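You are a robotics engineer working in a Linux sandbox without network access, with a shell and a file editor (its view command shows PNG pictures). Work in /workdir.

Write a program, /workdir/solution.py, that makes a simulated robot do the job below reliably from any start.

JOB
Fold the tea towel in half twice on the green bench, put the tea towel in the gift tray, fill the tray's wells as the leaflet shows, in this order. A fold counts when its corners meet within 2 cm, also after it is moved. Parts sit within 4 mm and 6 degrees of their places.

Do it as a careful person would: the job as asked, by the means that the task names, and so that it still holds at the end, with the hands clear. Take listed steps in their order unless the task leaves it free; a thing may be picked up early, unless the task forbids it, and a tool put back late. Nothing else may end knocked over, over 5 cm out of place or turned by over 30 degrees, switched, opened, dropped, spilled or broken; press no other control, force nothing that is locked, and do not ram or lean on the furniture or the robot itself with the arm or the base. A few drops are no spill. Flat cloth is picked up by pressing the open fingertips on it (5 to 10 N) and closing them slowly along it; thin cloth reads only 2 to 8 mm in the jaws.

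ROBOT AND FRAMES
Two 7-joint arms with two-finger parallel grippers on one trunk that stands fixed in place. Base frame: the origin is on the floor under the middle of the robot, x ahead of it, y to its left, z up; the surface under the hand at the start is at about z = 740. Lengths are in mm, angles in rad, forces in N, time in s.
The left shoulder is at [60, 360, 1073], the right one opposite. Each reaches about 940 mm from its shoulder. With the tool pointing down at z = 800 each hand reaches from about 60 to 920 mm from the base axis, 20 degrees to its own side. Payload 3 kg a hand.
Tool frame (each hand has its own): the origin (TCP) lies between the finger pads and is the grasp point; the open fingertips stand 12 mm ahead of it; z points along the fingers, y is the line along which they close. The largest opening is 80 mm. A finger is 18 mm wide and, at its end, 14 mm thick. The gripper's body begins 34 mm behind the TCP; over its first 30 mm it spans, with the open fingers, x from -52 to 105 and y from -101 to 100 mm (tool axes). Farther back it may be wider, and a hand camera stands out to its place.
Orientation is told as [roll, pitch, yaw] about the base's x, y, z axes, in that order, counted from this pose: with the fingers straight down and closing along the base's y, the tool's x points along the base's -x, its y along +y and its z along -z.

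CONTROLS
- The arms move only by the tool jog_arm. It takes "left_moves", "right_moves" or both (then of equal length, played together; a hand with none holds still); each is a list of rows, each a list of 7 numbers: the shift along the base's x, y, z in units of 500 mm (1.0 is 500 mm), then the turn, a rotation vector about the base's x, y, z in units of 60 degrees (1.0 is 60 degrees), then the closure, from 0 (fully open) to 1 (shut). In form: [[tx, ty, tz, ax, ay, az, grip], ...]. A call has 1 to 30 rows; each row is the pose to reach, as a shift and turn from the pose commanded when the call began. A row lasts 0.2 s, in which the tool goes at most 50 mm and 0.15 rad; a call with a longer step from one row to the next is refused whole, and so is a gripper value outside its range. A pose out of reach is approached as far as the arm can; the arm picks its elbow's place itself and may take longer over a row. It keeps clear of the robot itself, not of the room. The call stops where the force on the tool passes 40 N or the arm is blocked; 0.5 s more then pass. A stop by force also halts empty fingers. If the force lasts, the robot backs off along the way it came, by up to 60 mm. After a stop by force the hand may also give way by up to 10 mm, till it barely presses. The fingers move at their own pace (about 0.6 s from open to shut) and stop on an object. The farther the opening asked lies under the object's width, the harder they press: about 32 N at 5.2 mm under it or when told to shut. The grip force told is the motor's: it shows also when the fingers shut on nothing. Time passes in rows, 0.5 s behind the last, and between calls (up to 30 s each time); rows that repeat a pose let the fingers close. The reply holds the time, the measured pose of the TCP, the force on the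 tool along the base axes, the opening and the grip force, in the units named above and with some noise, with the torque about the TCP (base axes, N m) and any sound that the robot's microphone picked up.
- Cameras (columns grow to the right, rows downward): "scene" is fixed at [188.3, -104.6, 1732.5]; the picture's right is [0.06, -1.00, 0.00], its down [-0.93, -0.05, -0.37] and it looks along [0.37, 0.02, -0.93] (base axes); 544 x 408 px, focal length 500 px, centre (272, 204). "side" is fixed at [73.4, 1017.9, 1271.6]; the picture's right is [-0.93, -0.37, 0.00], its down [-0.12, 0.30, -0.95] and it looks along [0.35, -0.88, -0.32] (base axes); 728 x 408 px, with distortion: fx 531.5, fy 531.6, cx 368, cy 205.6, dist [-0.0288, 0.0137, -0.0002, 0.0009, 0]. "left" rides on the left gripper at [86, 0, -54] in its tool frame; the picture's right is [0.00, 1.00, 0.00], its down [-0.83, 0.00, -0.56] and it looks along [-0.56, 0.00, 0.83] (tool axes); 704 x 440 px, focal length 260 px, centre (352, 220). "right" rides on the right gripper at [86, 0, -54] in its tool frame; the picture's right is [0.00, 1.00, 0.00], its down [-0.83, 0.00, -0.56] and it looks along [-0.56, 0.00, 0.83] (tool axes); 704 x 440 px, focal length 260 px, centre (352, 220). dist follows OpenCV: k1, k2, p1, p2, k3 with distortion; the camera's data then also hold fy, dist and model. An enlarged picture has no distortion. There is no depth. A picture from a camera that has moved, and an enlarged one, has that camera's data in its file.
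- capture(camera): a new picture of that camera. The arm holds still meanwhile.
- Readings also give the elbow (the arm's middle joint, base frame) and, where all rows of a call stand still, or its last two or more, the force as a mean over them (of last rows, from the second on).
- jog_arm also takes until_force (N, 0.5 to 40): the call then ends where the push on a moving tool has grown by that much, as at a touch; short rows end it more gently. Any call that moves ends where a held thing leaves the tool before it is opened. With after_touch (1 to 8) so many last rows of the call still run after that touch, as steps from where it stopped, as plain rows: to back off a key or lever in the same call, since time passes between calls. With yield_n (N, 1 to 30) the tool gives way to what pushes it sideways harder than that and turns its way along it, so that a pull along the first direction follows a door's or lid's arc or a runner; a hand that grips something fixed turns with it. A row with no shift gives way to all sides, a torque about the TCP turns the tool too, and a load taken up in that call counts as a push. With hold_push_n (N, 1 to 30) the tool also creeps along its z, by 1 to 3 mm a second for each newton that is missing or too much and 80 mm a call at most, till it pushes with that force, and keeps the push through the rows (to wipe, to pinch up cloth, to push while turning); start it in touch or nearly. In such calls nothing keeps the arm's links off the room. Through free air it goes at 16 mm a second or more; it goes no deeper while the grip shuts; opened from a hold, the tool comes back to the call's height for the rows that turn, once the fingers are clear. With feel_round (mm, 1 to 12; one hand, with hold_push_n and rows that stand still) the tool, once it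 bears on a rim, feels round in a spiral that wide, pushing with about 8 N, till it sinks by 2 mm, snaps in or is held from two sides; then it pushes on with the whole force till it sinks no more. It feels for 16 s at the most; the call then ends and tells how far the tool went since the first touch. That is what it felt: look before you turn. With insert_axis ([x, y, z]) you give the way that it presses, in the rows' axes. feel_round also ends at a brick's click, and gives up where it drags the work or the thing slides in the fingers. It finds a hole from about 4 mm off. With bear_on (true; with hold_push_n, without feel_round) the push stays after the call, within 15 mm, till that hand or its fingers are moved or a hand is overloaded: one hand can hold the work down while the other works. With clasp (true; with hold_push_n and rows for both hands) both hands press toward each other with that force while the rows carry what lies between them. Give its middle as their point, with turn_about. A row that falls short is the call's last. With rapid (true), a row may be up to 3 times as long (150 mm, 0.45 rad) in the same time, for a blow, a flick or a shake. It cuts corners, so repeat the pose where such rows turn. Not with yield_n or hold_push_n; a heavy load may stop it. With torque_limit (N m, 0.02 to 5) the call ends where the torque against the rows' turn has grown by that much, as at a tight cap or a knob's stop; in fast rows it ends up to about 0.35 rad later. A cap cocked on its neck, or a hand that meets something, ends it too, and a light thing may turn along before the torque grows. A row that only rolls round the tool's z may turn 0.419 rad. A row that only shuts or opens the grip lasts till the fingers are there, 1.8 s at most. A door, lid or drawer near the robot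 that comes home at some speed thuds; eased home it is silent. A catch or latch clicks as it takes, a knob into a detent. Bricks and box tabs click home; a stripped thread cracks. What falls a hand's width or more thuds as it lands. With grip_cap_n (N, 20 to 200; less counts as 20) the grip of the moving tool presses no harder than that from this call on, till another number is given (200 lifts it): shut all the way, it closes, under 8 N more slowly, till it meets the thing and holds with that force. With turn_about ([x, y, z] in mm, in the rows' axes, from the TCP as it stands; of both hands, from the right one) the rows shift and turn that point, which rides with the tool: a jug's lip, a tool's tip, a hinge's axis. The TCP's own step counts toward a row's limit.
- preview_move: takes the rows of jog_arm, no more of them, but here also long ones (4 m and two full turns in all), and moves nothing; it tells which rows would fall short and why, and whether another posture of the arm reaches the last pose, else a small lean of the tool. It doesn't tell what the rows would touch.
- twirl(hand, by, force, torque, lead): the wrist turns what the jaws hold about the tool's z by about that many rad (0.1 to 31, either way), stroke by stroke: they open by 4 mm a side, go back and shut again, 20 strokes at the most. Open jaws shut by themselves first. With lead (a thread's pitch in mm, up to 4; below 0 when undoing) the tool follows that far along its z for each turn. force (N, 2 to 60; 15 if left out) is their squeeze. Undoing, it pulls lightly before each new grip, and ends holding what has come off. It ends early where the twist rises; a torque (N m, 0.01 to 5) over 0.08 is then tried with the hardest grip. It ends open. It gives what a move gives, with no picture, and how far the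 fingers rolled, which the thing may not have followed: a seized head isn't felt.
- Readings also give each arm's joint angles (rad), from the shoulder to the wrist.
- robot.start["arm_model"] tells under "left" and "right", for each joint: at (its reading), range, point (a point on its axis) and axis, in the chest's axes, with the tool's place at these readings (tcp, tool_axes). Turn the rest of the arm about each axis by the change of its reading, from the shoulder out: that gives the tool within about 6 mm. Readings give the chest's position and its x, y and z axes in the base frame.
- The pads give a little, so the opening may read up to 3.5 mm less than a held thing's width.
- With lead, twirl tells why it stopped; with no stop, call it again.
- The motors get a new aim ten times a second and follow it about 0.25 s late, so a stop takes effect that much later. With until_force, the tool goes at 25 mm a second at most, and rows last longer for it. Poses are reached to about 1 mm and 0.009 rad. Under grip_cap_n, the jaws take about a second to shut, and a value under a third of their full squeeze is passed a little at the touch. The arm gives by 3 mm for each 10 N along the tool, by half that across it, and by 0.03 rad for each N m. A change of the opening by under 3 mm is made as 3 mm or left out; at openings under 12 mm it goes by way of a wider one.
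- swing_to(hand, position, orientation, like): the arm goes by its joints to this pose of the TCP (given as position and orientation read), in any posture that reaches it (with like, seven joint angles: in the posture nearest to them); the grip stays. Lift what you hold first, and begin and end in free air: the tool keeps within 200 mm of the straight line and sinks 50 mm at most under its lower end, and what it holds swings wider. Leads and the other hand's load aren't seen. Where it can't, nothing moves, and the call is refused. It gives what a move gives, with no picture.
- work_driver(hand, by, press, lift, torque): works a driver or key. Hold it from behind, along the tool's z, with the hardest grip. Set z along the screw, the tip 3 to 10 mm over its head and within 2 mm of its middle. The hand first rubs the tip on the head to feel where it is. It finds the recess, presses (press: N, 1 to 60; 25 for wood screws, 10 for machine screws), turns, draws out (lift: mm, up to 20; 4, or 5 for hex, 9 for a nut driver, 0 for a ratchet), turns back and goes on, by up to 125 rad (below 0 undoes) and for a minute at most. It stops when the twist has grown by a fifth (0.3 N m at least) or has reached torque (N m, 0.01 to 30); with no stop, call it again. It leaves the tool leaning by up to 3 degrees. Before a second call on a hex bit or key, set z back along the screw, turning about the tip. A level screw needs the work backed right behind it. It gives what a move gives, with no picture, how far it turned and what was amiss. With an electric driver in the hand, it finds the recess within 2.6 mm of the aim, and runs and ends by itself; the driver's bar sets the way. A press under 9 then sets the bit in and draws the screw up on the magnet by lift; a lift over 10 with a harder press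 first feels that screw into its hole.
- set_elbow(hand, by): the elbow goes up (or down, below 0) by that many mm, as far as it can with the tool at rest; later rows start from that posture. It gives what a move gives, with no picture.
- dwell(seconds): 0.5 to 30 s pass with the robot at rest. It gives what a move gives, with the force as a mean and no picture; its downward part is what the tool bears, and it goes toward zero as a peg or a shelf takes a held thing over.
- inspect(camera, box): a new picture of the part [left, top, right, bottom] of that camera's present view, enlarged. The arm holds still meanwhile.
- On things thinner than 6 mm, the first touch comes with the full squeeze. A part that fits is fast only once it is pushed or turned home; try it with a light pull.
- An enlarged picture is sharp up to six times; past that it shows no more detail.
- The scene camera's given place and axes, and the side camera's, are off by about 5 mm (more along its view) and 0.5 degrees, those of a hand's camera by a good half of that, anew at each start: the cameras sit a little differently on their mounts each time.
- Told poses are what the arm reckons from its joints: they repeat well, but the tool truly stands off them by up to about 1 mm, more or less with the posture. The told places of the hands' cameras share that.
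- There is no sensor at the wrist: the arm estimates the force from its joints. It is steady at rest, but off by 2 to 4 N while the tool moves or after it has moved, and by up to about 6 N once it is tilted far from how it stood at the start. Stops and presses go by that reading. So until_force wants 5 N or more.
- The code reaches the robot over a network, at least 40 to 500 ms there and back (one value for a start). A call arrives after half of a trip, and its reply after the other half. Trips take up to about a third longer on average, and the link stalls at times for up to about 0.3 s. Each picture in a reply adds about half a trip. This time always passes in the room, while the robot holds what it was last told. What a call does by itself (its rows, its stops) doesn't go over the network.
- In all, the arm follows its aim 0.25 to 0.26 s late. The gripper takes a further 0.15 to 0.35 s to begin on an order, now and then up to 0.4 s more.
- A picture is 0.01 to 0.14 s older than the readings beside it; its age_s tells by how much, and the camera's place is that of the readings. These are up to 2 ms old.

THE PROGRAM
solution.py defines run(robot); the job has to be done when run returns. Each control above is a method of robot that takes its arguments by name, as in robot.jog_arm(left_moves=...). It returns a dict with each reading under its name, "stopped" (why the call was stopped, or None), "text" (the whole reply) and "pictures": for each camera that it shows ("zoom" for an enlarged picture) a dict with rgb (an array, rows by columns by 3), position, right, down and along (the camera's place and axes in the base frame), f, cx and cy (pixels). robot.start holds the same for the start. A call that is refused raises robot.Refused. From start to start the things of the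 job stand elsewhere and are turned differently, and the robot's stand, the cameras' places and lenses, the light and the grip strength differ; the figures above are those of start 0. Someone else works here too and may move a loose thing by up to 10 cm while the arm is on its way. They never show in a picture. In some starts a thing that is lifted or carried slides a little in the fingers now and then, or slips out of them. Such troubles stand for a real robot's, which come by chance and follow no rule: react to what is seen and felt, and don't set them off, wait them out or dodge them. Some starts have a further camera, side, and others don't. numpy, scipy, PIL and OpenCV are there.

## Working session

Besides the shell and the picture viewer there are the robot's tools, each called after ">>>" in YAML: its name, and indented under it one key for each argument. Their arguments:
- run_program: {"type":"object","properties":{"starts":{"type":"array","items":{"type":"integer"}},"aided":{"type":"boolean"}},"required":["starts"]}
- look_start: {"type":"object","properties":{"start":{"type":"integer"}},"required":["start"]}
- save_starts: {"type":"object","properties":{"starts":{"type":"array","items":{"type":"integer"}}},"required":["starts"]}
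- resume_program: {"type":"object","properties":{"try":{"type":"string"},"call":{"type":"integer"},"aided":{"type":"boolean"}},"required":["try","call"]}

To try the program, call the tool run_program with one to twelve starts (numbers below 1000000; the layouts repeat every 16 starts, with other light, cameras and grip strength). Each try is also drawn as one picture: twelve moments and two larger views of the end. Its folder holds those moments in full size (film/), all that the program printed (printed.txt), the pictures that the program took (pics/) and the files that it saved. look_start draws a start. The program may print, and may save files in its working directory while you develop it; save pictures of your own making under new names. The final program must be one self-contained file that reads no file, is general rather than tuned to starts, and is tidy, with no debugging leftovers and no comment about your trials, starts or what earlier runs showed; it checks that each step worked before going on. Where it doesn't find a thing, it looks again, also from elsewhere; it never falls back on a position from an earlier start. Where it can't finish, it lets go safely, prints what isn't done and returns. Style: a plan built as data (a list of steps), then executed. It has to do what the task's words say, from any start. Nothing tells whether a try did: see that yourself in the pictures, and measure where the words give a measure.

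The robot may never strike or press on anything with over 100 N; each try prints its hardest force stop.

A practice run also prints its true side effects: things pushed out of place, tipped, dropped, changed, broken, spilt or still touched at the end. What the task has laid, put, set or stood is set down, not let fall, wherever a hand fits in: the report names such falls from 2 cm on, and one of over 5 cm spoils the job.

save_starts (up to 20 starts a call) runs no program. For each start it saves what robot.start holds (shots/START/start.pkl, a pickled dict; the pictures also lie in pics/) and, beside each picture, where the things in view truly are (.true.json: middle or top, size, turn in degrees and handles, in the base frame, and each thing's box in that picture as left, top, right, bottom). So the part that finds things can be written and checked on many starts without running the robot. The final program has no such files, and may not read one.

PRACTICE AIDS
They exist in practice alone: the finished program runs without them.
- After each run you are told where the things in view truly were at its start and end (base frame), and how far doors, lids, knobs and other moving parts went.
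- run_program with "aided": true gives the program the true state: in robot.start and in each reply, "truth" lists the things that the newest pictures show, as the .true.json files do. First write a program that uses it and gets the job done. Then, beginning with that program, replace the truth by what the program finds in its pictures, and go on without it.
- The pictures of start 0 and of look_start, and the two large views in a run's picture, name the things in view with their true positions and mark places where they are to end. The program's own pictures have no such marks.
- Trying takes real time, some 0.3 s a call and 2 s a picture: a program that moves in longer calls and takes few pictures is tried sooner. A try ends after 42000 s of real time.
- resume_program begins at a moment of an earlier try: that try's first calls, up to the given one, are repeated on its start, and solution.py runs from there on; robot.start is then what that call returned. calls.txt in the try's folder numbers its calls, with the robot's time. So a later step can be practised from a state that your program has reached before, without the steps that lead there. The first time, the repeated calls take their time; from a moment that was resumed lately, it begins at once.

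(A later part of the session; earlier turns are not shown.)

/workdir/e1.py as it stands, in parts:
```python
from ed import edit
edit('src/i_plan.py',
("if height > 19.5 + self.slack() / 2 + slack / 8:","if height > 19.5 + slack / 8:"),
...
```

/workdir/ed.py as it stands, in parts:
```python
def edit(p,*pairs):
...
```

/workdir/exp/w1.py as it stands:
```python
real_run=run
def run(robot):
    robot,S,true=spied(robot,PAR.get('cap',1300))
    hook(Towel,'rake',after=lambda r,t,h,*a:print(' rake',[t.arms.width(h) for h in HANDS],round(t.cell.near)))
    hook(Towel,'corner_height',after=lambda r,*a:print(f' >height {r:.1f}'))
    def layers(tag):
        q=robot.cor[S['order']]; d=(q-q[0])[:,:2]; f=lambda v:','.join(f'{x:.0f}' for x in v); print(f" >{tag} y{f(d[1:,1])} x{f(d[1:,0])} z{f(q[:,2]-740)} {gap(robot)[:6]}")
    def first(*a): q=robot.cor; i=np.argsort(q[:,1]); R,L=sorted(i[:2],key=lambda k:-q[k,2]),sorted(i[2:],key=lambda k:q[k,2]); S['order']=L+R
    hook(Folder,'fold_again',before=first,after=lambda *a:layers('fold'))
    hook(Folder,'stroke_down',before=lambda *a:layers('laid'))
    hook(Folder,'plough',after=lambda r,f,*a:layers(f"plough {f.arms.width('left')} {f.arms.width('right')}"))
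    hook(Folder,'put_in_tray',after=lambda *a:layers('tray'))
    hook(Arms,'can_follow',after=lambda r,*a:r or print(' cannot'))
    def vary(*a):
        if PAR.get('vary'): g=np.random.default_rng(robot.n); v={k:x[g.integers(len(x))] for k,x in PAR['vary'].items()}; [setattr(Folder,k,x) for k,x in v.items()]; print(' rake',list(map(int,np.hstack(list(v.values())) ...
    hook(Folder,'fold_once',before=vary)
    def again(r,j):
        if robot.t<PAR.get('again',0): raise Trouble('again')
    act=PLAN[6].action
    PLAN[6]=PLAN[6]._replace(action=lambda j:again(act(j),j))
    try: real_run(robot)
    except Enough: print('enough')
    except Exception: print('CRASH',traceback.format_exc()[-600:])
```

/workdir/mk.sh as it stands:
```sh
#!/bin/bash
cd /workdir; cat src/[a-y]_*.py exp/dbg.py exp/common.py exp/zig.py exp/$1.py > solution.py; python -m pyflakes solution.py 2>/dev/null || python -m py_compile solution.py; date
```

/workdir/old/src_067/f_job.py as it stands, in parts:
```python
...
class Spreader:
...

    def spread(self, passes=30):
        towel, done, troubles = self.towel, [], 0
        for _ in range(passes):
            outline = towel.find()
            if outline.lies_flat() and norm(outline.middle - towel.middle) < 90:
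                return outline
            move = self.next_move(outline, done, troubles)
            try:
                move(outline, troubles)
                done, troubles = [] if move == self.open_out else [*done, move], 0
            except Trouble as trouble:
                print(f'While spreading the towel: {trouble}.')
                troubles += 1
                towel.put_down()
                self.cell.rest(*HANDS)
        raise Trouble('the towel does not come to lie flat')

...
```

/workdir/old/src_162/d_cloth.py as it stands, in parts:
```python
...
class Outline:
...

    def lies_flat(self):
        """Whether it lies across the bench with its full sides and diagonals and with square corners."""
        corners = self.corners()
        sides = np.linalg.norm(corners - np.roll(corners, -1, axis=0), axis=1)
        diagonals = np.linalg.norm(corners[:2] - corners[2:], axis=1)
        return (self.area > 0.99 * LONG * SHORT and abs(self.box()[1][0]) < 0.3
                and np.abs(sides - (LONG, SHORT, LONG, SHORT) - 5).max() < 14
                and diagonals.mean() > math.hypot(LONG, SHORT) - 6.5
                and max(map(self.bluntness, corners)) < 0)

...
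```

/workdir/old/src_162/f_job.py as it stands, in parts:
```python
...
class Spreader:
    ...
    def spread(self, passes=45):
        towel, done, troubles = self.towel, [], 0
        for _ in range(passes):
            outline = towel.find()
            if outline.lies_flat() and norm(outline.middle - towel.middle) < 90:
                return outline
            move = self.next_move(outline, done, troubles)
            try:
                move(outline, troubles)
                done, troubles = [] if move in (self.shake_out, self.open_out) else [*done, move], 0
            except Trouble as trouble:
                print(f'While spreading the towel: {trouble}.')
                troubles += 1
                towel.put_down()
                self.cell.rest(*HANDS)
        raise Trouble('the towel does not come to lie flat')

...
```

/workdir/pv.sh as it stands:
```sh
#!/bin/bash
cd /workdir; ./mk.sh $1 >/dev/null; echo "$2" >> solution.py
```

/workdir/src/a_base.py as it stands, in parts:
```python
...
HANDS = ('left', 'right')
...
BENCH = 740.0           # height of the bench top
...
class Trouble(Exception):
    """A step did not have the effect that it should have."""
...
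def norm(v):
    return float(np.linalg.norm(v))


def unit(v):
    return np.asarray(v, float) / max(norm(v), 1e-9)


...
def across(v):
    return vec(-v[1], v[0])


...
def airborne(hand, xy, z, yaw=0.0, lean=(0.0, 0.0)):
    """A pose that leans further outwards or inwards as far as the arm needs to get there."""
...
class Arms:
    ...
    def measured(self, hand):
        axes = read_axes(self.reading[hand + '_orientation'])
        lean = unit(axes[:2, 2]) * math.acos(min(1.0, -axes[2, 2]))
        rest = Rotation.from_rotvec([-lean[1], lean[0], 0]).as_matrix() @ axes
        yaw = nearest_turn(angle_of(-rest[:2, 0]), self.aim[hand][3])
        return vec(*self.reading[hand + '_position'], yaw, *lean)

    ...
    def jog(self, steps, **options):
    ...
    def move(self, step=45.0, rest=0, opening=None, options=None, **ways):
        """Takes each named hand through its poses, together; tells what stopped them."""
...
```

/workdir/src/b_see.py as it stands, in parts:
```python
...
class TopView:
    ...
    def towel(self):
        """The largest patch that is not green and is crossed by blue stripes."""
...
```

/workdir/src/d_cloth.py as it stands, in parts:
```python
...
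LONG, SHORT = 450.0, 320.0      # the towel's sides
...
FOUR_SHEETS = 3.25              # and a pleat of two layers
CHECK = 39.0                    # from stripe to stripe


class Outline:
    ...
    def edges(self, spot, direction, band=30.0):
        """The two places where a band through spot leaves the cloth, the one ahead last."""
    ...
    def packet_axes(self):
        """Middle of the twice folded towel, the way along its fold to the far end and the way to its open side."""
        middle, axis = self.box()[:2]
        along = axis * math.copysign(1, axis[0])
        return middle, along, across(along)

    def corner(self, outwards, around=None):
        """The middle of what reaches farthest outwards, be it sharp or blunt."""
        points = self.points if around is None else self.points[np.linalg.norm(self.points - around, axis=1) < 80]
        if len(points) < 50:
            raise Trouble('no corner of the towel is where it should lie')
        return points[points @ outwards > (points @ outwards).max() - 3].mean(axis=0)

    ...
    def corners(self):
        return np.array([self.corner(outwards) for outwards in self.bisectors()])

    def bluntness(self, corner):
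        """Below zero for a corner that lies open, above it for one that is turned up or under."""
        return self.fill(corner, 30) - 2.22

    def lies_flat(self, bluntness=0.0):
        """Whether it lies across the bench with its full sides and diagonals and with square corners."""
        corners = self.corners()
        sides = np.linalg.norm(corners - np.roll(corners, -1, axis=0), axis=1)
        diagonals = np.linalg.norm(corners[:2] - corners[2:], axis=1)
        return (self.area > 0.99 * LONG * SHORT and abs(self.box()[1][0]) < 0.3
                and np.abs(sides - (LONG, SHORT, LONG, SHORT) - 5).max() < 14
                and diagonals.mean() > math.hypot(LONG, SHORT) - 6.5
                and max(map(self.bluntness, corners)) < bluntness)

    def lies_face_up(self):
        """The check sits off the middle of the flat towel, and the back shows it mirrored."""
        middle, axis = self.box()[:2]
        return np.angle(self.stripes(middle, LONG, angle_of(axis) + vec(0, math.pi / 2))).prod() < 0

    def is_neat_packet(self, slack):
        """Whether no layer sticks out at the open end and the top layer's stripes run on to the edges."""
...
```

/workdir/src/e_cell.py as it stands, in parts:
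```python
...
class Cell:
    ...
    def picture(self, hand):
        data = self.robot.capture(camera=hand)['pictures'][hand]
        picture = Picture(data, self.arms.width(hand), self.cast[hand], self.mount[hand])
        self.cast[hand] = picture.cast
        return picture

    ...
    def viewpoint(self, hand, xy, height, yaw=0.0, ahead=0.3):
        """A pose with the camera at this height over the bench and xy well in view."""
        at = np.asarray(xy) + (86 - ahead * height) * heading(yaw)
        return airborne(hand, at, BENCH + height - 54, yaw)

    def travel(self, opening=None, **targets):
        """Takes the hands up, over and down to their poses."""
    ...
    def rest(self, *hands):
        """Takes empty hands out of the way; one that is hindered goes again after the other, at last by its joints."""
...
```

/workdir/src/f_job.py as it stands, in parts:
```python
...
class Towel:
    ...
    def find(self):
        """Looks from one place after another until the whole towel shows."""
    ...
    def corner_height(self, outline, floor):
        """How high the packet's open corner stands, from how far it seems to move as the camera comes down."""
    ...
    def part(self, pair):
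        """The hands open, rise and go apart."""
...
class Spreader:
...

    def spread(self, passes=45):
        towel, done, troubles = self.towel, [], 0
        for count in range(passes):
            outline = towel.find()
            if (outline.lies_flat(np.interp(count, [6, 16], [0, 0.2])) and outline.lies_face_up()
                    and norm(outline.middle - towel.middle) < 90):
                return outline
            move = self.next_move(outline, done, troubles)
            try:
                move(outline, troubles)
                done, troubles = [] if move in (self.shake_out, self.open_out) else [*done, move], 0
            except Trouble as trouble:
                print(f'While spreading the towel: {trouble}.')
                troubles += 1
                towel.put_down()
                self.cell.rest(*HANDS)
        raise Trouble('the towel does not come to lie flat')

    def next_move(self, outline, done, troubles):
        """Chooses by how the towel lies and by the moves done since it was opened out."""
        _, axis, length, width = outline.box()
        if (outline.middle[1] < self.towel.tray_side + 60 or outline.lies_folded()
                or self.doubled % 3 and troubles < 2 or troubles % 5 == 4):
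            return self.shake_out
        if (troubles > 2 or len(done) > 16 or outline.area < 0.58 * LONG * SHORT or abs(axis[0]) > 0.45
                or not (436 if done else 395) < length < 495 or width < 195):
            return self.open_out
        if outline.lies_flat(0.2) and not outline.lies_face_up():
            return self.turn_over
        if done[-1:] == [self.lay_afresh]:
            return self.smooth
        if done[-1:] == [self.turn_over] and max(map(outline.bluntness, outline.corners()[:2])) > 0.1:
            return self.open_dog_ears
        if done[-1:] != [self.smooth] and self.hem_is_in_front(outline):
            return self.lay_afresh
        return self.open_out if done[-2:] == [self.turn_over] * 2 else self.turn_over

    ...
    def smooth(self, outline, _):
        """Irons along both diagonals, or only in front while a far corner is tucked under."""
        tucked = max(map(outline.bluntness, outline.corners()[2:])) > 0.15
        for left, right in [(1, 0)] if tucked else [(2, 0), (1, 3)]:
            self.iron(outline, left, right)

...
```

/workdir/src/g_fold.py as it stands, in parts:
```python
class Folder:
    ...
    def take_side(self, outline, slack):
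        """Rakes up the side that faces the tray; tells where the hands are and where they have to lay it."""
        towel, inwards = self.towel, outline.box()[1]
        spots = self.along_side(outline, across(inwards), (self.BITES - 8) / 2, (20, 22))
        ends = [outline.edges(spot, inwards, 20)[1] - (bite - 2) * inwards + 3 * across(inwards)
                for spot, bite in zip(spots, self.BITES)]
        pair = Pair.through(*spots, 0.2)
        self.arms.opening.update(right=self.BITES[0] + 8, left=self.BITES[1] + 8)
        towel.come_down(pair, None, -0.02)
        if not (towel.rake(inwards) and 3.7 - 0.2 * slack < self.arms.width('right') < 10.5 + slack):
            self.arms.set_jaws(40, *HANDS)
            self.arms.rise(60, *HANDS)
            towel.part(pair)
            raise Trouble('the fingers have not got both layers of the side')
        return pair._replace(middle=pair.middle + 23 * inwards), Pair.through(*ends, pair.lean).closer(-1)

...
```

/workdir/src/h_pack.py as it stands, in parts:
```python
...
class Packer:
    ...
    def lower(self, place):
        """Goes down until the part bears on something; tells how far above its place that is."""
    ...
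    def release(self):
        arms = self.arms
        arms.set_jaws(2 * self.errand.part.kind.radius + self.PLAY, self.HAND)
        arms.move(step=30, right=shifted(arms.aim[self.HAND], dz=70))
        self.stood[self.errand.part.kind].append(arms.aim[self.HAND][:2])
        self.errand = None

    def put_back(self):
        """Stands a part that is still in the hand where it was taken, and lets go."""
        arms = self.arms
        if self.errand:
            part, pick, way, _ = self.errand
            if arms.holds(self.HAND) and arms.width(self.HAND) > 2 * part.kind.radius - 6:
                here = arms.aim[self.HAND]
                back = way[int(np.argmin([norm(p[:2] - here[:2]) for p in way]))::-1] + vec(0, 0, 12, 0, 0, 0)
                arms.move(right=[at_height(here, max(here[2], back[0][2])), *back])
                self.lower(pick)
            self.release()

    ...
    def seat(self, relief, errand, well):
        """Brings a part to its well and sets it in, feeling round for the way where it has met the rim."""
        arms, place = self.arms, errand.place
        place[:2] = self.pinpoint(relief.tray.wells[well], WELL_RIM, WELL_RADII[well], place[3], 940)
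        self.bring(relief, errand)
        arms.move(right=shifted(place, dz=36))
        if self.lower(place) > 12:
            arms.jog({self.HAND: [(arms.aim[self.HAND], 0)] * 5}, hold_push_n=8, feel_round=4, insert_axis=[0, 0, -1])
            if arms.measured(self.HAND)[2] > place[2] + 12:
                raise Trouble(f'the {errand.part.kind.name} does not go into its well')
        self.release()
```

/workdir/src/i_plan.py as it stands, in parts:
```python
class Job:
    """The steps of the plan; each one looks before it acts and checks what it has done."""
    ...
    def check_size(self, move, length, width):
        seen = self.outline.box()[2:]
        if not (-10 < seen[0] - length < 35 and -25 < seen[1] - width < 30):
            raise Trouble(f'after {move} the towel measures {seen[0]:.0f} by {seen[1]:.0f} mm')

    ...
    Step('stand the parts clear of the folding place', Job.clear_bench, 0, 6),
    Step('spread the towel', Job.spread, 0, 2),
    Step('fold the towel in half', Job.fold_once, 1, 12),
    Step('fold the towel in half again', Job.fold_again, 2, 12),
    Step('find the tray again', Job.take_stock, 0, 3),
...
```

View /workdir/v/a.png

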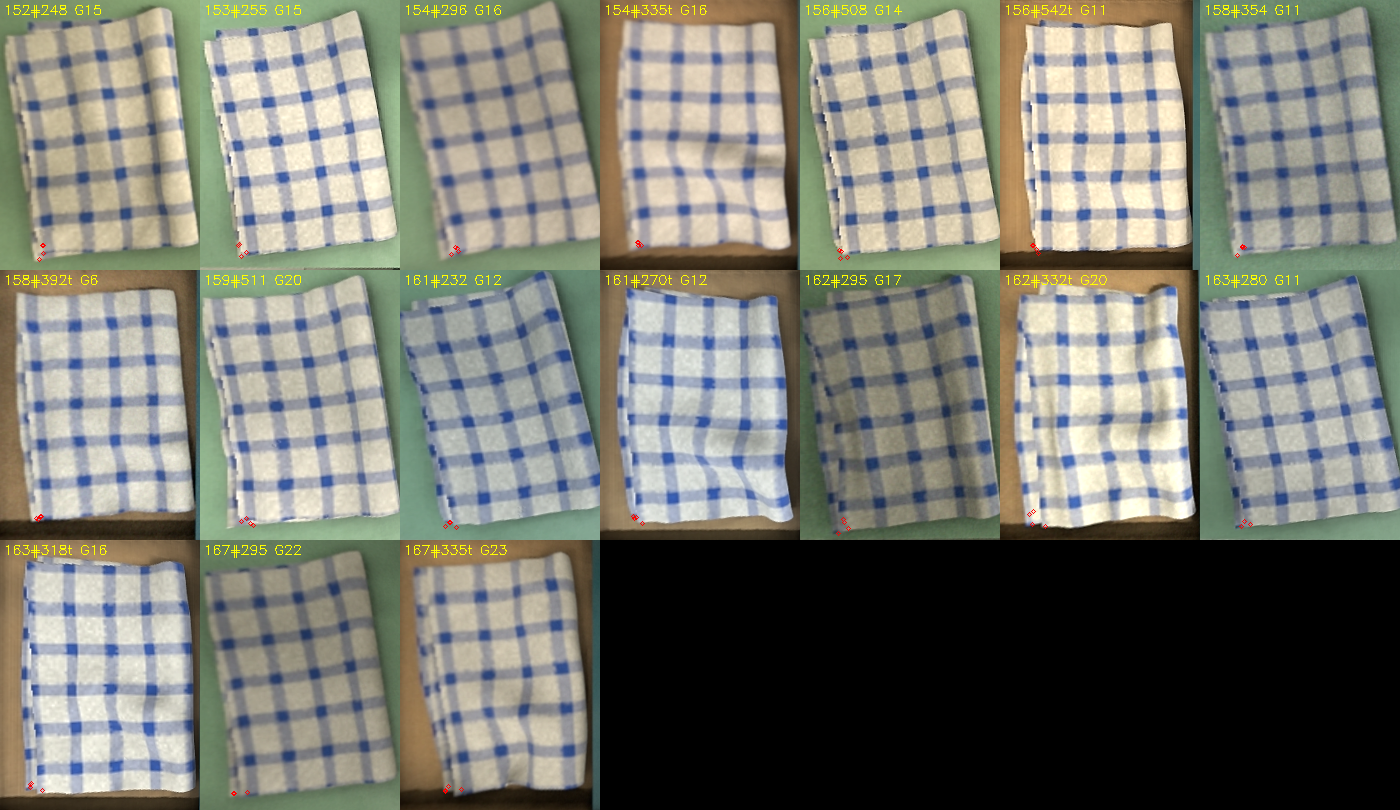

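```bash
cd /workdir && cp -r src old/src_165 && python - <<'E'
from ed import edit
edit('src/g_fold.py',("""        ends = [outline.edges(spot, inwards, 20)[1] - (bite - 2) * inwards + 3 * across(inwards)
                for spot, bite in zip(spots, self.BITES)]
""","""        ends = [outline.edges(spot, inwards, 20)[1] - (bite - 3) * inwards for spot, bite in zip(spots, self.BITES)]
"""))
edit('src/h_pack.py',("""        self.stood[self.errand.part.kind].append(arms.aim[self.HAND][:2])
        self.errand = None
""","""        here = arms.aim[self.HAND]
        self.stood[self.errand.part.kind].append(here[:2])
        self.errand = None
        arms.move(right=airborne(self.HAND, here[:2], max(here[2], 1000), here[3]))
"""),("""        if self.lower(place) > 12:
            arms.jog({self.HAND: [(arms.aim[self.HAND], 0)] * 5}, hold_push_n=8, feel_round=4, insert_axis=[0, 0, -1])
            if arms.measured(self.HAND)[2] > place[2] + 12:
                raise Trouble(f'the {errand.part.kind.name} does not go into its well')
""","""        if 12 < self.lower(place) < 24:
            arms.jog({self.HAND: [(arms.aim[self.HAND], 0)] * 5}, hold_push_n=8, feel_round=4, insert_axis=[0, 0, -1])
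        if arms.measured(self.HAND)[2] > place[2] + 12:
            raise Trouble(f'the {errand.part.kind.name} does not go into its well')
"""))
edit('src/i_plan.py',("Job.spread, 0, 2)","Job.spread, 0, 4)"),("Job.fold_again, 2, 12)","Job.fold_again, 2, 10)"))
edit('src/f_job.py',("passes=45","passes=30"),("""        for count in range(passes):
            outline = towel.find()
            if (outline.lies_flat(np.interp(count, [6, 16], [0, 0.2])) and outline.lies_face_up()
                    and norm(outline.middle - towel.middle) < 90):
""","""        for _ in range(passes):
            outline = towel.find()
            if outline.lies_flat() and outline.lies_face_up() and norm(outline.middle - towel.middle) < 90:
"""),("outline.lies_flat(0.2) and not","outline.lies_flat() and not"),("outline.corners()[2:])) > 0.15","outline.corners()[2:])) > BLUNT"))
edit('src/d_cloth.py',("def lies_flat(self, bluntness=0.0):","def lies_flat(self):"),("corners)) < bluntness)","corners)) < BLUNT)"),
("CHECK = 39.0                    # from stripe to stripe\n","CHECK = 39.0                    # from stripe to stripe\nBLUNT = 0.21                    # the bluntness from which on a corner is surely turned up or under\n"),
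('"""Below zero for a corner that lies open, above it for one that is turned up or under."""','"""How much wider the angle at a corner is than at one that lies open."""'))
E
cat exp/common.py exp/dbg.py; cat dev.py; grep -n "WELL_RIM\|TRAY_FLOOR\|WALL" src/c_parts.py | head
```

```text
def spy_views(robot,t):
    views=[]; pic=t.cell.picture; last={}
    def picture(h): last['p']=pic(h); return last['p']
    t.cell.picture=picture
    def keep(o,tag):
        p=last['p']; m=o.box()[0]; v=TopView(p,m-(200,265),m+(200,265),step=2.0)
        at=(p.pixels(np.dstack([v.xy,np.full(v.xy.shape[:2],742)]))-0.5).clip(-9999,9999).astype(np.float32)
        im=np.clip(cv2.remap(np.ascontiguousarray(p.rgb),at,None,cv2.INTER_LINEAR)*1.2,0,255).astype(np.uint8)[:200,:265].copy()
        if robot.cor is not None:
            for c in robot.cor: i=(c[:2]-v.low)/2; cv2.circle(im,(int(i[1]),int(i[0])),3,(255,0,0),-1)
        im=np.ascontiguousarray(im[::-1,::-1]); cv2.putText(im,f'#{robot.n} {tag}',(3,12),0,0.42,(255,255,0)); views.append(im)
        cv2.imwrite('views.png',np.hstack(views)[...,::-1])
    return keep
class Enough(BaseException): pass
def flat(robot):
    c=robot.cor; i=np.argsort(c[:,0]); n=c[i[:2]][np.argsort(c[i[:2],1])]; f=c[i[2:]][np.argsort(c[i[2:],1])]; d=lambda a,b:norm((a-b)[:2])
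    return f"N{450-d(*n):.0f} F{450-d(*f):.0f} R{320-d(n[0],f[0]):.0f} L{320-d(n[1],f[1]):.0f} z{(np.r_[n[:,2],f[:,2]]-741).astype(int).tolist()}".replace(', ',',')
def gap(robot):
    c=robot.cor; d=np.sort(np.linalg.norm(c[:,None]-c[None],axis=-1)[np.triu_indices(4,1)])
    if d[-1]>200: o=c[np.argsort(c[:,1])]; return f"GAPS {d[0]:.0f} {d[1]:.0f} "+' '.join(str((q[np.argmax(q[:,2])]-q[np.argmin(q[:,2])]).round().astype(int).tolist()) for q in (o[:2],o[2:])).replace(', ',',')
    o=c[np.argsort(c[:,2])]; return f"GAP {d[-1]:.0f} "+str((o-vec(*c.mean(0)[:2],740)).round().astype(int).tolist()).replace(', ',',')
def hook(obj,name,before=None,after=None):
    f=getattr(obj,name)
    def g(*a,**k):
        if before: before(*a,**k)
        r=f(*a,**k)
        if after: after(r,*a,**k)
        return r
    setattr(obj,name,g)
def spied(robot,cap=1e9):
    """development only: logs the steps against the truth"""
    robot=Spy(robot); global print
    print=lambda *a:(robot.log.write(f'## #{robot.n} {robot.t:.0f}s '+' '.join(str(x) for x in a).replace('\n','').replace('array','')+'\n'),robot.log.flush())
    np.set_printoptions(precision=1,suppress=True); S={'last':'start'}
    def keep(t,o,tag):
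        S['keep'](o,tag)
    def init(r,t,*a): S['keep']=spy_views(robot,t)
    hook(Towel,'__init__',after=init)
    true=lambda f:f(robot) if robot.cor is not None else ''
    def found(o,t):
        _,_,L,W=o.box(); print(f"{S['last']} {L:.0f}x{W:.0f} a{o.area/1440:.0f} k{max(o.fill(c,30) for c in o.corners()):.1f}".replace(', ',','),true(flat),'FLAT'*bool(o.lies_flat())); keep(t,o,S['last'])
        if robot.t>cap: raise Enough
    hook(Towel,'find',after=found)
    for n in 'open_out','turn_over','lay_afresh','shake_out','smooth','open_dog_ears': hook(Spreader,n,before=lambda *a,n=n:S.update(last=n))
    hook(Spreader,'trail',after=lambda r,s,*a:print(f" diag h{s.arms.aim['left'][1]-r[1][0][1]:.0f}")); hook(Towel,'stretch_and_lay',after=lambda r,*a:print(f' diag {r:.0f}'))
    def sized(j,fold,*a):
        S['last']=fold.split()[-1 if 'tray' in fold else 1]; o=j.outline; m,ax,L,W=o.box(); ax=ax*np.sign(ax[0]); ln=lambda p,d:round(norm(np.subtract(*o.edges(p,d,20))))
        try: more='' if 'first' in fold else f"w{ln(m-85*ax,across(ax))},{ln(m+85*ax,across(ax))} l{ln(m+55*across(ax),ax)},{ln(m-55*across(ax),ax)}"
        except Trouble: more='?'
        print(S['last'],f'{L:.0f}x{W:.0f}',more,true(gap),np.round(m-j.relief.tray.compartment) if 'tray' in fold else ''); keep(j.towel,j.outline,S['last'])
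    hook(Job,'check_size',before=sized)
    hook(Towel,'over_the_edge',before=lambda t,*a:print(' pleats',[t.arms.width(h) for h in HANDS]))
    hook(Towel,'stretch_and_lay',before=lambda t,*a:print(' pleats',[t.arms.width(h) for h in HANDS]))
    hook(Towel,'take_hold',after=lambda r,t,h,*a,**k:print(' gath',[round(t.gathered[x]) for x in h]))
    hook(Packer,'lower',after=lambda r,k,*a:print(f' lower {k.errand.part.kind.name} {r:.1f} up{k.errand.way[:,2].max()-k.errand.pick[2]:.0f}'))
    hook(Packer,'survey',after=lambda r,k:len(r.parts)==4 or print('survey only',[p.kind.name for p in r.parts]))
    return robot,S,true
def resumed(robot,near,by,cap=1e9):
    robot,S,true=spied(robot,cap); j=Job(robot); c=j.cell; c.near,c.left_edge,c.right_edge=near,by+640,by-640; c.arms.opening.update(left=80,right=80)
    T=Tray.__new__(Tray); T.strip=vec(near+170,by-382); T.along=vec(1,0); T.compartment=T.strip+(0,139); T.wells=[T.strip+(1.5-i)*WELL_PITCH*T.along for i in range(4)]
    j.tray=T; j.towel=Towel(c,T); j.spreader,j.folder=Spreader(j.towel),Folder(j.towel)
    return robot,j,true
SIDE56=None
def side(robot,xyz,half,cam=None):
    d=cam or SIDE56; v=np.asarray(xyz,float)-d['position']; z=v@d['along']; u=d['cx']+d['f']*(v@d['right'])/z; w=d['cy']+d['f']*(v@d['down'])/z; h=d['f']*half/z
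    try: robot.inspect(camera='side',box=[max(0,int(u-h*1.4)),max(0,int(w-h)),min(727,int(u+h*1.4)),min(407,int(w+h))])
    except robot.Refused as e: print('side',e)
def rel(robot,T,tag):
    """corners in the frame of the hands: ahead of their line, and outwards of the nearer / left hand"""
    l,r=(T.arms.measured(h)[:2] for h in HANDS); u=unit(l-r); c=robot.cor; wide=norm(l-r)>250
    out=[[(q[:2]-l)@-across(u),max((q[:2]-l)@u,(r-q[:2])@u) if wide else (q[:2]-l)@u,q[2]-740] for q in c]
    print(' ',tag,str(np.round(out).astype(int).tolist()).replace(', ',','),'top',int(robot.T['tea towel'][0]['top_z']-740))
def watch(robot):
    hook(Towel,'land',before=lambda t,*a:rel(robot,t,'pleated'),after=lambda r,t,*a:rel(robot,t,'landed'))
    hook(Towel,'check_hold',before=lambda t,*a:rel(robot,t,'held'))

import traceback
class Spy:
    """development only: logs every call"""
    def __init__(s,robot):
        s.r=robot; s.Refused=robot.Refused; s.t=0; s.start=robot.start; s.n=0; s.log=open('log.txt','w'); s.cor=None; s.T={}; s.note(robot.start,'start')
    def note(s,l,name):
        f=lambda v:'['+' '.join(f'{x:.0f}' for x in v)+']'
        st=[x.name for x in traceback.extract_stack()[4:-2] if x.name not in('jog','move','go','call','run','picture','<lambda>','g','real_run')]
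        t=f"{s.n} {name} {'>'.join(st[-3:])}"
        s.t=l.get('time',s.t)
        if 'time' in l: t+=f" t={l['time']:.0f} {l['stopped'] or ''}"+''.join(f" | {h[0]} {f(l[h+'_position'])} F{f(l[h+'_ft_force'])} w{l[h+'_width']} J{','.join(f'{x:.1f}' for x in np.array(l[h+'_joint angles'])[[0,1,2,4,6]])}" for h in ('left','right'))
        if 'out of reach' in l.get('text',''): t+=' REACH '+' '.join(x for x in l['text'].split('\n') if 'out of reach' in x)[:200]
        tt={}
        for th in l.get('truth',[]) or []:
            tt.setdefault(th['name'],[]).append(th)
            if th['name']=='tea towel':
                c=np.array(th['own_corners'])
                if s.cor is None or np.abs(c-s.cor).max()>1: t+='\n      '+' '.join(f(x) for x in c)+f" open {th['lies_open']} top {th['top_z']}"
                s.cor=c; s.open=th['lies_open']
        s.T.update(tt)
        s.log.write(t+'\n'); s.log.flush()
    def __getattr__(s,name):
        def call(**k):
            if s.t>PAR.get('hard',1e9): raise Enough
            s.n+=1; l=getattr(s.r,name)(**k); s.note(l,name); return l
        return call
    def say(s,tag):
        c=s.cor
        t=f"#{s.n} {tag} open {s.open} z{c[:,2].astype(int)-740} sides {[round(norm(c[i]-c[(i+1)%4])) for i in range(4)]} diag {round(norm(c[0]-c[2]))} {round(norm(c[1]-c[3]))}"
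        print(t); s.log.write(t+'\n'); s.log.flush()
import glob,re,os,sys,json
from common import load_pic, sheet, truth
import numpy as np, cv2
for f in sorted(glob.glob('/workdir/src/[a-y]_*.py')): exec(compile(open(f).read(),f,'exec'))
def pics(run,name=''):
    return [f for f in sorted(glob.glob(f'/workdir/runs/{run}/pics/*.png')) if name in os.path.basename(f)]
def P(f,opening=80): return Picture(load_pic(f),opening)
def rgb_top(p,v,z=742):
    at=(p.pixels(np.dstack([v.xy,np.full(v.xy.shape[:2],z)]))-0.5).clip(-9999,9999).astype(np.float32)
    return cv2.remap(np.ascontiguousarray(p.rgb),at,None,cv2.INTER_LINEAR)
def outline(im,m,c=(255,0,0)):
    im=np.ascontiguousarray(im); cs,_=cv2.findContours(m.astype(np.uint8),cv2.RETR_LIST,cv2.CHAIN_APPROX_NONE); cv2.drawContours(im,cs,-1,c,1); return im
def mark(im,v,xy,c=(255,255,0),r=3):
    i=(np.asarray(xy)[:2]-v.low)/v.step; cv2.circle(im,(int(round(i[1])),int(round(i[0]))),int(r),c,1)
def up(im,text=''):
    im=np.ascontiguousarray(im[::-1,::-1]); cv2.putText(im,text,(3,14),0,0.45,(255,255,0)); return im
def tr(s,name): return [t for t in truth(s%16) if t['name']==name]
def pic_at(r,c):
    L=[l.split() for l in open(f'/workdir/runs/{r}/log.txt') if l[0].isdigit()]
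    caps=[int(l[0]) for l in L if l[1] in('capture','inspect')]
    return pics(r)[caps.index(int(c))-len(caps)]
def bench_of(r):
    t=tr(int(r.split('start')[1]),'green bench')[0]['top']; return t[0]-365,t[1]
def dpics(s,run='028'):
    return [f for f in sorted(glob.glob(f'/workdir/data/{run}_start{s}/pics/*.png')) if not os.path.basename(f).startswith('000')]
DS=[1,2,3,5,7,8,10,11,12,14]
def caps(r,pat,a=0,b=1e9): return [int(l.split()[0]) for l in open(f'/workdir/runs/{r}/log.txt') if l[0].isdigit() and 'capture' in l and pat in l and a<=int(l.split()[0])<=b]
def surveys(r):
    c=caps(r,'take_stock>survey'); return np.split(c,np.nonzero(np.diff(c)>4)[0]+1)
18:TRAY_FLOOR, WELL_RIM, TRAY_RIM = BENCH + 4, BENCH + 25, BENCH + 35
48:                parts.append(Part(kind, xy, TRAY_FLOOR if tray.covers(xy) else BENCH))
57:        views = [TopView(picture, low, high, WELL_RIM) for picture in pictures]
```

```bash
cd /workdir && cat src/b_see.py src/c_parts.py
```

```text
# ---------------------------------------------------------------- pictures

class Picture:
    """A hand camera's picture, with colours measured against the bench's green."""

    def __init__(self, data, opening=80.0, cast=None, mount=np.zeros(6)):
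        self.told = np.array([data[key] for key in ('position', 'right', 'down', 'along')], float)
        self.remount(mount)
        self.f, self.centre = float(data['f']), vec(data['cx'], data['cy'])
        self.rgb = np.asarray(data['rgb'])[..., :3]
        red, green, blue = np.log(cv2.GaussianBlur(self.rgb.astype(np.float32), (0, 0), 0.7) + 5).T
        self.colours = np.stack([(red + green + blue) / 3, green - (red + blue) / 2, blue - red]).T.copy()
        bench = (np.abs(self.colours[..., 1] - 0.21) < 0.08) & (np.abs(self.colours[..., 2] + 0.05) < 0.25)
        if cast is None or bench.mean() > 0.15:
            cast = np.median(self.colours[bench], axis=0) - vec(0, 0.21, 0) if bench.any() else vec(4.6, 0, 0)
        self.cast = cast
        self.colours -= cast.astype(np.float32)
        rows, columns = np.indices(self.rgb.shape[:2])
        side, low = np.abs(columns - self.centre[0]) / self.f, (rows - self.centre[1]) / self.f
        fingers = (low > 0.27) & (side > opening / 200 - 0.04) & (side < opening / 200 + 0.8 * low)
        self.clear = (~fingers & (low < 0.78)).astype(np.float32)

    def remount(self, mount):
        """Corrects the camera's told place by a shift and a turn in its own axes."""
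        self.position = self.told[0] + mount[:3] @ self.told[1:]
        self.axes = Rotation.from_rotvec(mount[3:]).as_matrix() @ self.told[1:]

    def pixels(self, points):
        seen = (np.asarray(points, float) - self.position) @ self.axes.T
        return self.centre + self.f * seen[..., :2] / np.maximum(seen[..., 2:], 1e-3)

    def on_level(self, pixels, z):
        rays = (np.asarray(pixels, float) - self.centre) / self.f @ self.axes[:2] + self.axes[2]
        return (self.position + rays * (z - self.position[2]) / rays[..., 2:])[..., :2]

    def sample(self, xy, z):
        """Lightness, greenness, blueness and visibility at a 2-d array of places."""
        points = np.concatenate([xy, np.broadcast_to(z, xy.shape[:-1])[..., None]], axis=-1)
        at = np.clip(self.pixels(points) - 0.5, -9999, 9999).astype(np.float32)
        colours = cv2.remap(self.colours, at, None, cv2.INTER_LINEAR)
        return (*colours.transpose(2, 0, 1), cv2.remap(self.clear, at, None, cv2.INTER_LINEAR) > 0.99)


class TopView:
    """A picture redrawn as seen from straight above, on one level."""

    def __init__(self, picture, low, high, z=BENCH + 2, step=2.0):
        self.low, self.step, self.eye = np.asarray(low, float), step, picture.position
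        self.xy = np.stack(np.meshgrid(np.arange(low[0], high[0], step),
                                       np.arange(low[1], high[1], step), indexing='ij'), axis=-1)
        self.light, self.green, self.blue, self.seen = picture.sample(self.xy, z)

    def disc(self, radius):
        size = 2 * max(1, round(radius / self.step)) + 1
        return cv2.getStructuringElement(cv2.MORPH_ELLIPSE, (size, size))

    def grow(self, mask, by):
        change = cv2.dilate if by > 0 else cv2.erode
        return change(mask.astype(np.uint8), self.disc(abs(by))) > 0

    def at(self, layer, xy):
        index = np.round((np.asarray(xy) - self.low) / self.step).astype(int)
        index = np.clip(index, 0, np.array(layer.shape) - 1)
        return layer[index[..., 0], index[..., 1]]

    def highest(self, layer, radius):
        return cv2.dilate(layer, self.disc(radius))

    def easiest_track(self, toil, start, end):
        """The places along the way from start to end over which the least toil adds up."""
        index = np.arange(toil.size).reshape(toil.shape)
        places = self.xy.reshape(-1, 2)
        here = np.repeat(index[:-1, 1:-1].ravel(), 4)
        there = here + np.resize([1, toil.shape[1] - 1, toil.shape[1], toil.shape[1] + 1], len(here))
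        costs = np.linalg.norm(places[here] - places[there], axis=1) * (toil.flat[here] + toil.flat[there])
        _, onwards = dijkstra(sparse.csr_matrix((costs, (here, there)), shape=(toil.size, toil.size)),
                              directed=False, indices=self.at(index, end), return_predecessors=True)
        track = [self.at(index, start)]
        while onwards[track[-1]] >= 0:
            track.append(onwards[track[-1]])
        return np.array([start, *ndimage.gaussian_filter1d(places[track], 2, axis=0)[1:-1], end])

    def bench(self):
        return self.seen & (np.abs(self.green - 0.21) < 0.09) & (np.abs(self.blue) < 0.2)

    def circles(self, radius):
        """How much of a circle's edge shows around each place: 1 for all the way round."""
        edges = sum((ndimage.sobel(layer, 0) + 1j * ndimage.sobel(layer, 1)) ** 2
                    for layer in (self.light, 2 * self.green, self.blue)) / (8 * self.step) ** 2
        edges *= self.seen / (np.abs(edges) + 0.02 ** 2)
        steps = np.arange(-round(radius / self.step) - 3, round(radius / self.step) + 4) * self.step
        offsets = steps[:, None] + 1j * steps
        ring = np.exp(-((np.abs(offsets) - radius) / self.step) ** 2)
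        return signal.fftconvolve(edges, ring / ring.sum() * np.exp(-2j * np.angle(offsets)), 'same').real

    def share(self, mask, radius):
        """The part of a disc around each place that the mask covers."""
        disc = self.disc(radius).astype(np.float32)
        return cv2.filter2D(mask.astype(np.float32), -1, disc / disc.sum())

    def towel(self):
        """The largest patch that is not green and is crossed by blue stripes."""
        plain = self.seen & (self.green < 0.105) & (self.blue > -0.4)
        white = ndimage.minimum_filter(np.where(plain, self.blue, 9), round(30 / self.step))
        stripes = plain & (self.blue > 0.06) & (self.blue > white + 0.14) & (white < 0.08)
        stripes = self.grow(self.grow(stripes, -1), 1)
        woven = self.grow(self.grow(stripes, 32), -8)
        patches, count = ndimage.label(self.grow(self.grow(plain & woven, -2), 2))
        if not count:
            return patches > 0
        best = np.argmax(ndimage.sum(stripes, patches, range(1, count + 1))) + 1
        return ndimage.binary_fill_holes(self.grow(self.grow(patches == best, 4), -4))


def find_bench(pictures):
    """The x of the bench's near edge and the y of its left and right edges."""
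    views = [TopView(p, (100, -1000), (1000, 1000), BENCH, 4.0) for p in pictures]
    patches, count = ndimage.label(views[0].grow(np.any([v.bench() for v in views], axis=0), -4))
    if not count:
        raise Trouble('the green bench is not in view')
    top = patches == np.argmax(np.bincount(patches.ravel())[1:]) + 1
    x, y = views[0].xy[:, 0, 0], views[0].xy[0, :, 1]
    near = np.median(x[top.argmax(axis=0)][top.any(axis=0)]) + 8
    front = top[(x > near + 20) & (x < near + 250)]
    return near, np.median(y[::-1][front[:, ::-1].argmax(axis=1)]) - 4, np.median(y[front.argmax(axis=1)]) + 2


def find_mount(sightings, z):
    """The camera's correction that makes all sightings (picture, pixel) of each mark agree."""
    def misfit(mount):
        gaps = [mount / np.repeat([8.0, 0.015], 3)]
        for mark in sightings:
            for picture, _ in mark:
                picture.remount(mount)
            places = np.array([picture.on_level(pixel, z) for picture, pixel in mark])
            gaps.append((places - places.mean(axis=0)).ravel())
        return np.concatenate(gaps)

    return optimize.least_squares(misfit, np.zeros(6), x_scale=np.repeat([1, 0.002], 3), loss='soft_l1').x


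# ---------------------------------------------------------------- the parts and the tray

# A part is known by its round top: that circle's radius, its height and its colour.
Kind = namedtuple('Kind', 'name radius height girth colour')
Part = namedtuple('Part', 'kind xy foot')

FLASK = Kind('pocket flask', 16.4, 159.0, 24.5,
             lambda v: (np.abs(v.green - 0.02) < 0.09) & (np.abs(v.blue) < 0.15) & (v.light > -0.3))
TIN = Kind('tea tin', 21.4, 68.7, 21.5, lambda v: (v.blue < -0.7) & (v.green > 0.17) | (v.light > 0.55))
CUP = Kind('copper cup', 24.6, 60.0, 25.5, lambda v: (v.green < 0.13) & (v.blue < 0.15))

# The leaflet: with the wells on the right they hold, from the far end, these parts.
LEAFLET = (FLASK, TIN, CUP, CUP)
WELL_RADII = (24.7, 21.1, 22.0, 22.0)
WELL_PITCH = 68.0
TRAY_FLOOR, WELL_RIM, TRAY_RIM = BENCH + 4, BENCH + 25, BENCH + 35


def find_circle(picture, near, z, radius, colour=None, within=12.0):
    """The middle of a level circle that lies close to a place, or None."""
    view = TopView(picture, near - radius - within - 8, near + radius + within + 8, z, 0.7)
    score = view.circles(radius) * (np.linalg.norm(view.xy - near, axis=-1) < within)
    peak = np.maximum(score - 0.8 * score.max(), 0)
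    if score.max() < 0.42:
        return None
    middle = view.low + view.step * vec(*ndimage.center_of_mass(peak))
    if colour and colour(view)[np.linalg.norm(view.xy - middle, axis=-1) < radius - 4].mean() < 0.6:
        return None
    return middle


def find_parts(pictures, low, high, tray, stood):
    """The upright parts whose tops show at the same place in two pictures; less will do where one was stood."""
    parts = []
    for kind in dict.fromkeys(LEAFLET):
        views = [TopView(picture, low, high, BENCH + 2 + kind.height) for picture in pictures]
        scores = [v.circles(kind.radius) * v.share(v.seen & kind.colour(v), kind.radius - 4) * (1 - 0.45 * v.towel())
                  for v in views]
        agreed = np.sort([ndimage.maximum_filter(score, 3) for score in scores], axis=0)[-2]
        agreed += 0.15 * np.any([np.linalg.norm(views[0].xy - xy, axis=-1) < 10 for xy in stood[kind]], axis=0)
        total = np.sum(scores, axis=0)
        for _ in range(LEAFLET.count(kind)):
            if agreed.max() > 0.36:
                best = np.unravel_index(np.argmax(total * (agreed > 0.9 * agreed.max())), total.shape)
                xy = views[0].xy[best]
                parts.append(Part(kind, xy, TRAY_FLOOR if tray.covers(xy) else BENCH))
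                agreed[np.linalg.norm(views[0].xy - xy, axis=-1) < 45] = 0
    return parts


class Tray:
    """The gift tray, found by its teal strip of wells."""

    def __init__(self, pictures, low, high):
        views = [TopView(picture, low, high, WELL_RIM) for picture in pictures]
        view = views[0]
        teal = sum(v.seen & (np.abs(v.blue - 0.35) < 0.15) & (np.abs(v.green - 0.17) < 0.08) for v in views)
        teal = teal >= max(2, teal.max() / 3)
        patches, count = ndimage.label(view.grow(teal, 6))
        strip = teal & (patches == 1 + np.argmax(np.bincount(patches.ravel(), minlength=2)[1:]))
        if not count or strip.sum() < 500:
            raise Trouble('the gift tray is not in view')
        middle, sides, degrees = cv2.minAreaRect(view.xy[strip].astype(np.float32))
        if not (240 < max(sides) < 290 and 55 < min(sides) < 95):
            raise Trouble('the gift tray is not wholly in view')
        self.strip = vec(*middle)
        self.along = heading(math.radians(degrees) + (0 if sides[0] > sides[1] else math.pi / 2))
        green = np.any([v.bench() for v in views], axis=0)
        beside = self.strip + np.linspace(-90, 90, 10)[:, None] * self.along
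        if view.at(green, beside + 110 * across(self.along)).sum() > view.at(green, beside - 110 * across(self.along)).sum():
            self.along = -self.along
        self.wells = [self.strip + (1.5 - i) * WELL_PITCH * self.along for i in range(len(LEAFLET))]
        self.compartment = self.strip + 139 * across(self.along)

    def covers(self, xy, margin=0.0):
        offsets = xy - self.strip
        return ((np.abs(offsets @ self.along) < 140 + margin)
                & (np.abs(offsets @ across(self.along) - 102) < 143 + margin))

    def encloses(self, points):
        """Whether the points lie within the walls of the large compartment."""
        return (np.abs((points - self.compartment) @ np.transpose([self.along, across(self.along)])) < (142, 108)).all()

    def corners(self):
        return np.array([self.strip + a * self.along + b * across(self.along) for a in (-140, 140) for b in (-41, 245)])

    def holds(self, part, well):
        return part.kind is LEAFLET[well] and norm(part.xy - self.wells[well]) < 18


class Relief:
    """How high the things on the bench stand, for keeping the hand off them."""

    def __init__(self, pictures, low, high, tray, parts):
        views = [TopView(picture, low, high, BENCH, 4.0) for picture in pictures]
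        self.view = view = views[0]
        self.tray, self.parts = tray, parts
        known = tray.covers(view.xy, 12) | np.any([v.bench() for v in views], axis=0)
        for part in parts:
            known |= np.linalg.norm(view.xy - part.xy, axis=-1) < 60
        towel = view.grow(np.any([v.towel() for v in views], axis=0), 8) & ~known
        other = view.grow(view.grow(view.grow(~known & ~towel, -8), 40), -32)
        sloping = np.minimum(260, 10 + 2.2 * view.step * ndimage.distance_transform_edt(other))
        self.fixed = BENCH + np.maximum(other * sloping, 60 * towel)
        self.fixed[tray.covers(view.xy, 3)] = TRAY_RIM

    def is_filled(self, well):
        return any(self.tray.holds(part, well) for part in self.parts)

    def loose_parts(self):
        return [part for part in self.parts if not any(self.tray.holds(part, well) for well in range(len(LEAFLET)))]

    def without(self, taken, slope=8):
        """The heights with one part taken away; they fall off steeply beside each thing."""
        heights = self.fixed
        for part in self.parts:
            if part is not taken:
                gap = np.linalg.norm(self.view.xy - part.xy, axis=-1) - part.kind.girth - 3
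                heights = np.maximum(heights, part.foot + part.kind.height - slope * np.maximum(gap, 0))
        return heights
```

```bash
cd /workdir && python - <<'E'
s=open('exp/w1.py').read()
s=s.replace("""    try: real_run(robot)
""","""    Job.slack=lambda j:5.0
    def check(j,move,floor,slack):
        j.check_size(move,LONG/2,SHORT/2); o=j.outline
        print(' >neat',o.is_neat_packet(0 if floor==BENCH else 9)); j.towel.corner_height(o,floor)
        middle,along,out=o.packet_axes(); c=o.corner(unit(out-along)); cell=j.cell
        for yaw,slope,h in [(math.pi/2,3.0,100),(2.36,2.4,112),(math.pi,1.9,112),(math.pi,3.0,100)][0 if floor==BENCH else 2:4 if floor==BENCH else 3]:
            try: cell.travel(right=cell.viewpoint('right',c+10*(along-out),floor-BENCH+h,yaw,slope)); cell.picture('right')
            except Trouble as e: print(' >look',yaw,slope,e)
        if floor!=BENCH: layers('end'); cell.rest(*HANDS); raise Enough
    Job.check_packet=check
    try: real_run(robot)
""")
open('exp/w2.py','w').write(s)
E
./pv.sh m1 "PAR={}"; python mock.py "[(510,330,300,430,0)]*3+[(510,330,324,455,0)]" | tail -5; ./pv.sh m2 "PAR={}"; python mock.py "[(450,30,228,322,0),(450,110,228,164,0)]" | tail -5; ./pv.sh w2 "PAR=dict(cap=850,hard=1080)"; for d in runs/165_start*; do grep -E "^## .* (first|second|tray) " $d/log.txt | awk '{printf "%s %s; ", $3,$4}'; echo; done
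```

```text
mock ok 101.4
2.2233348234242296
mock ok 45.800000000000004
576s first; 622s second; 622s Could; 634s second; 1285s first; 1320s first; 
564s first; 608s second; 608s Could; 617s second; 1130s first; 1165s first; 
666s first; 710s second; 811s tray; 
1203s first; 1250s second; 1339s tray; 
506s first; 543s first; 1001s first; 1036s first; 
840s first; 889s second; 980s tray; 
1218s first; 1259s second; 1259s Could; 1270s second; 
476s first; 522s second; 614s tray; 
684s first; 730s second; 816s tray; 
601s first; 644s second; 736s tray; 
1208s first; 1244s first; 
785s first; 836s second; 944s tray; 
```

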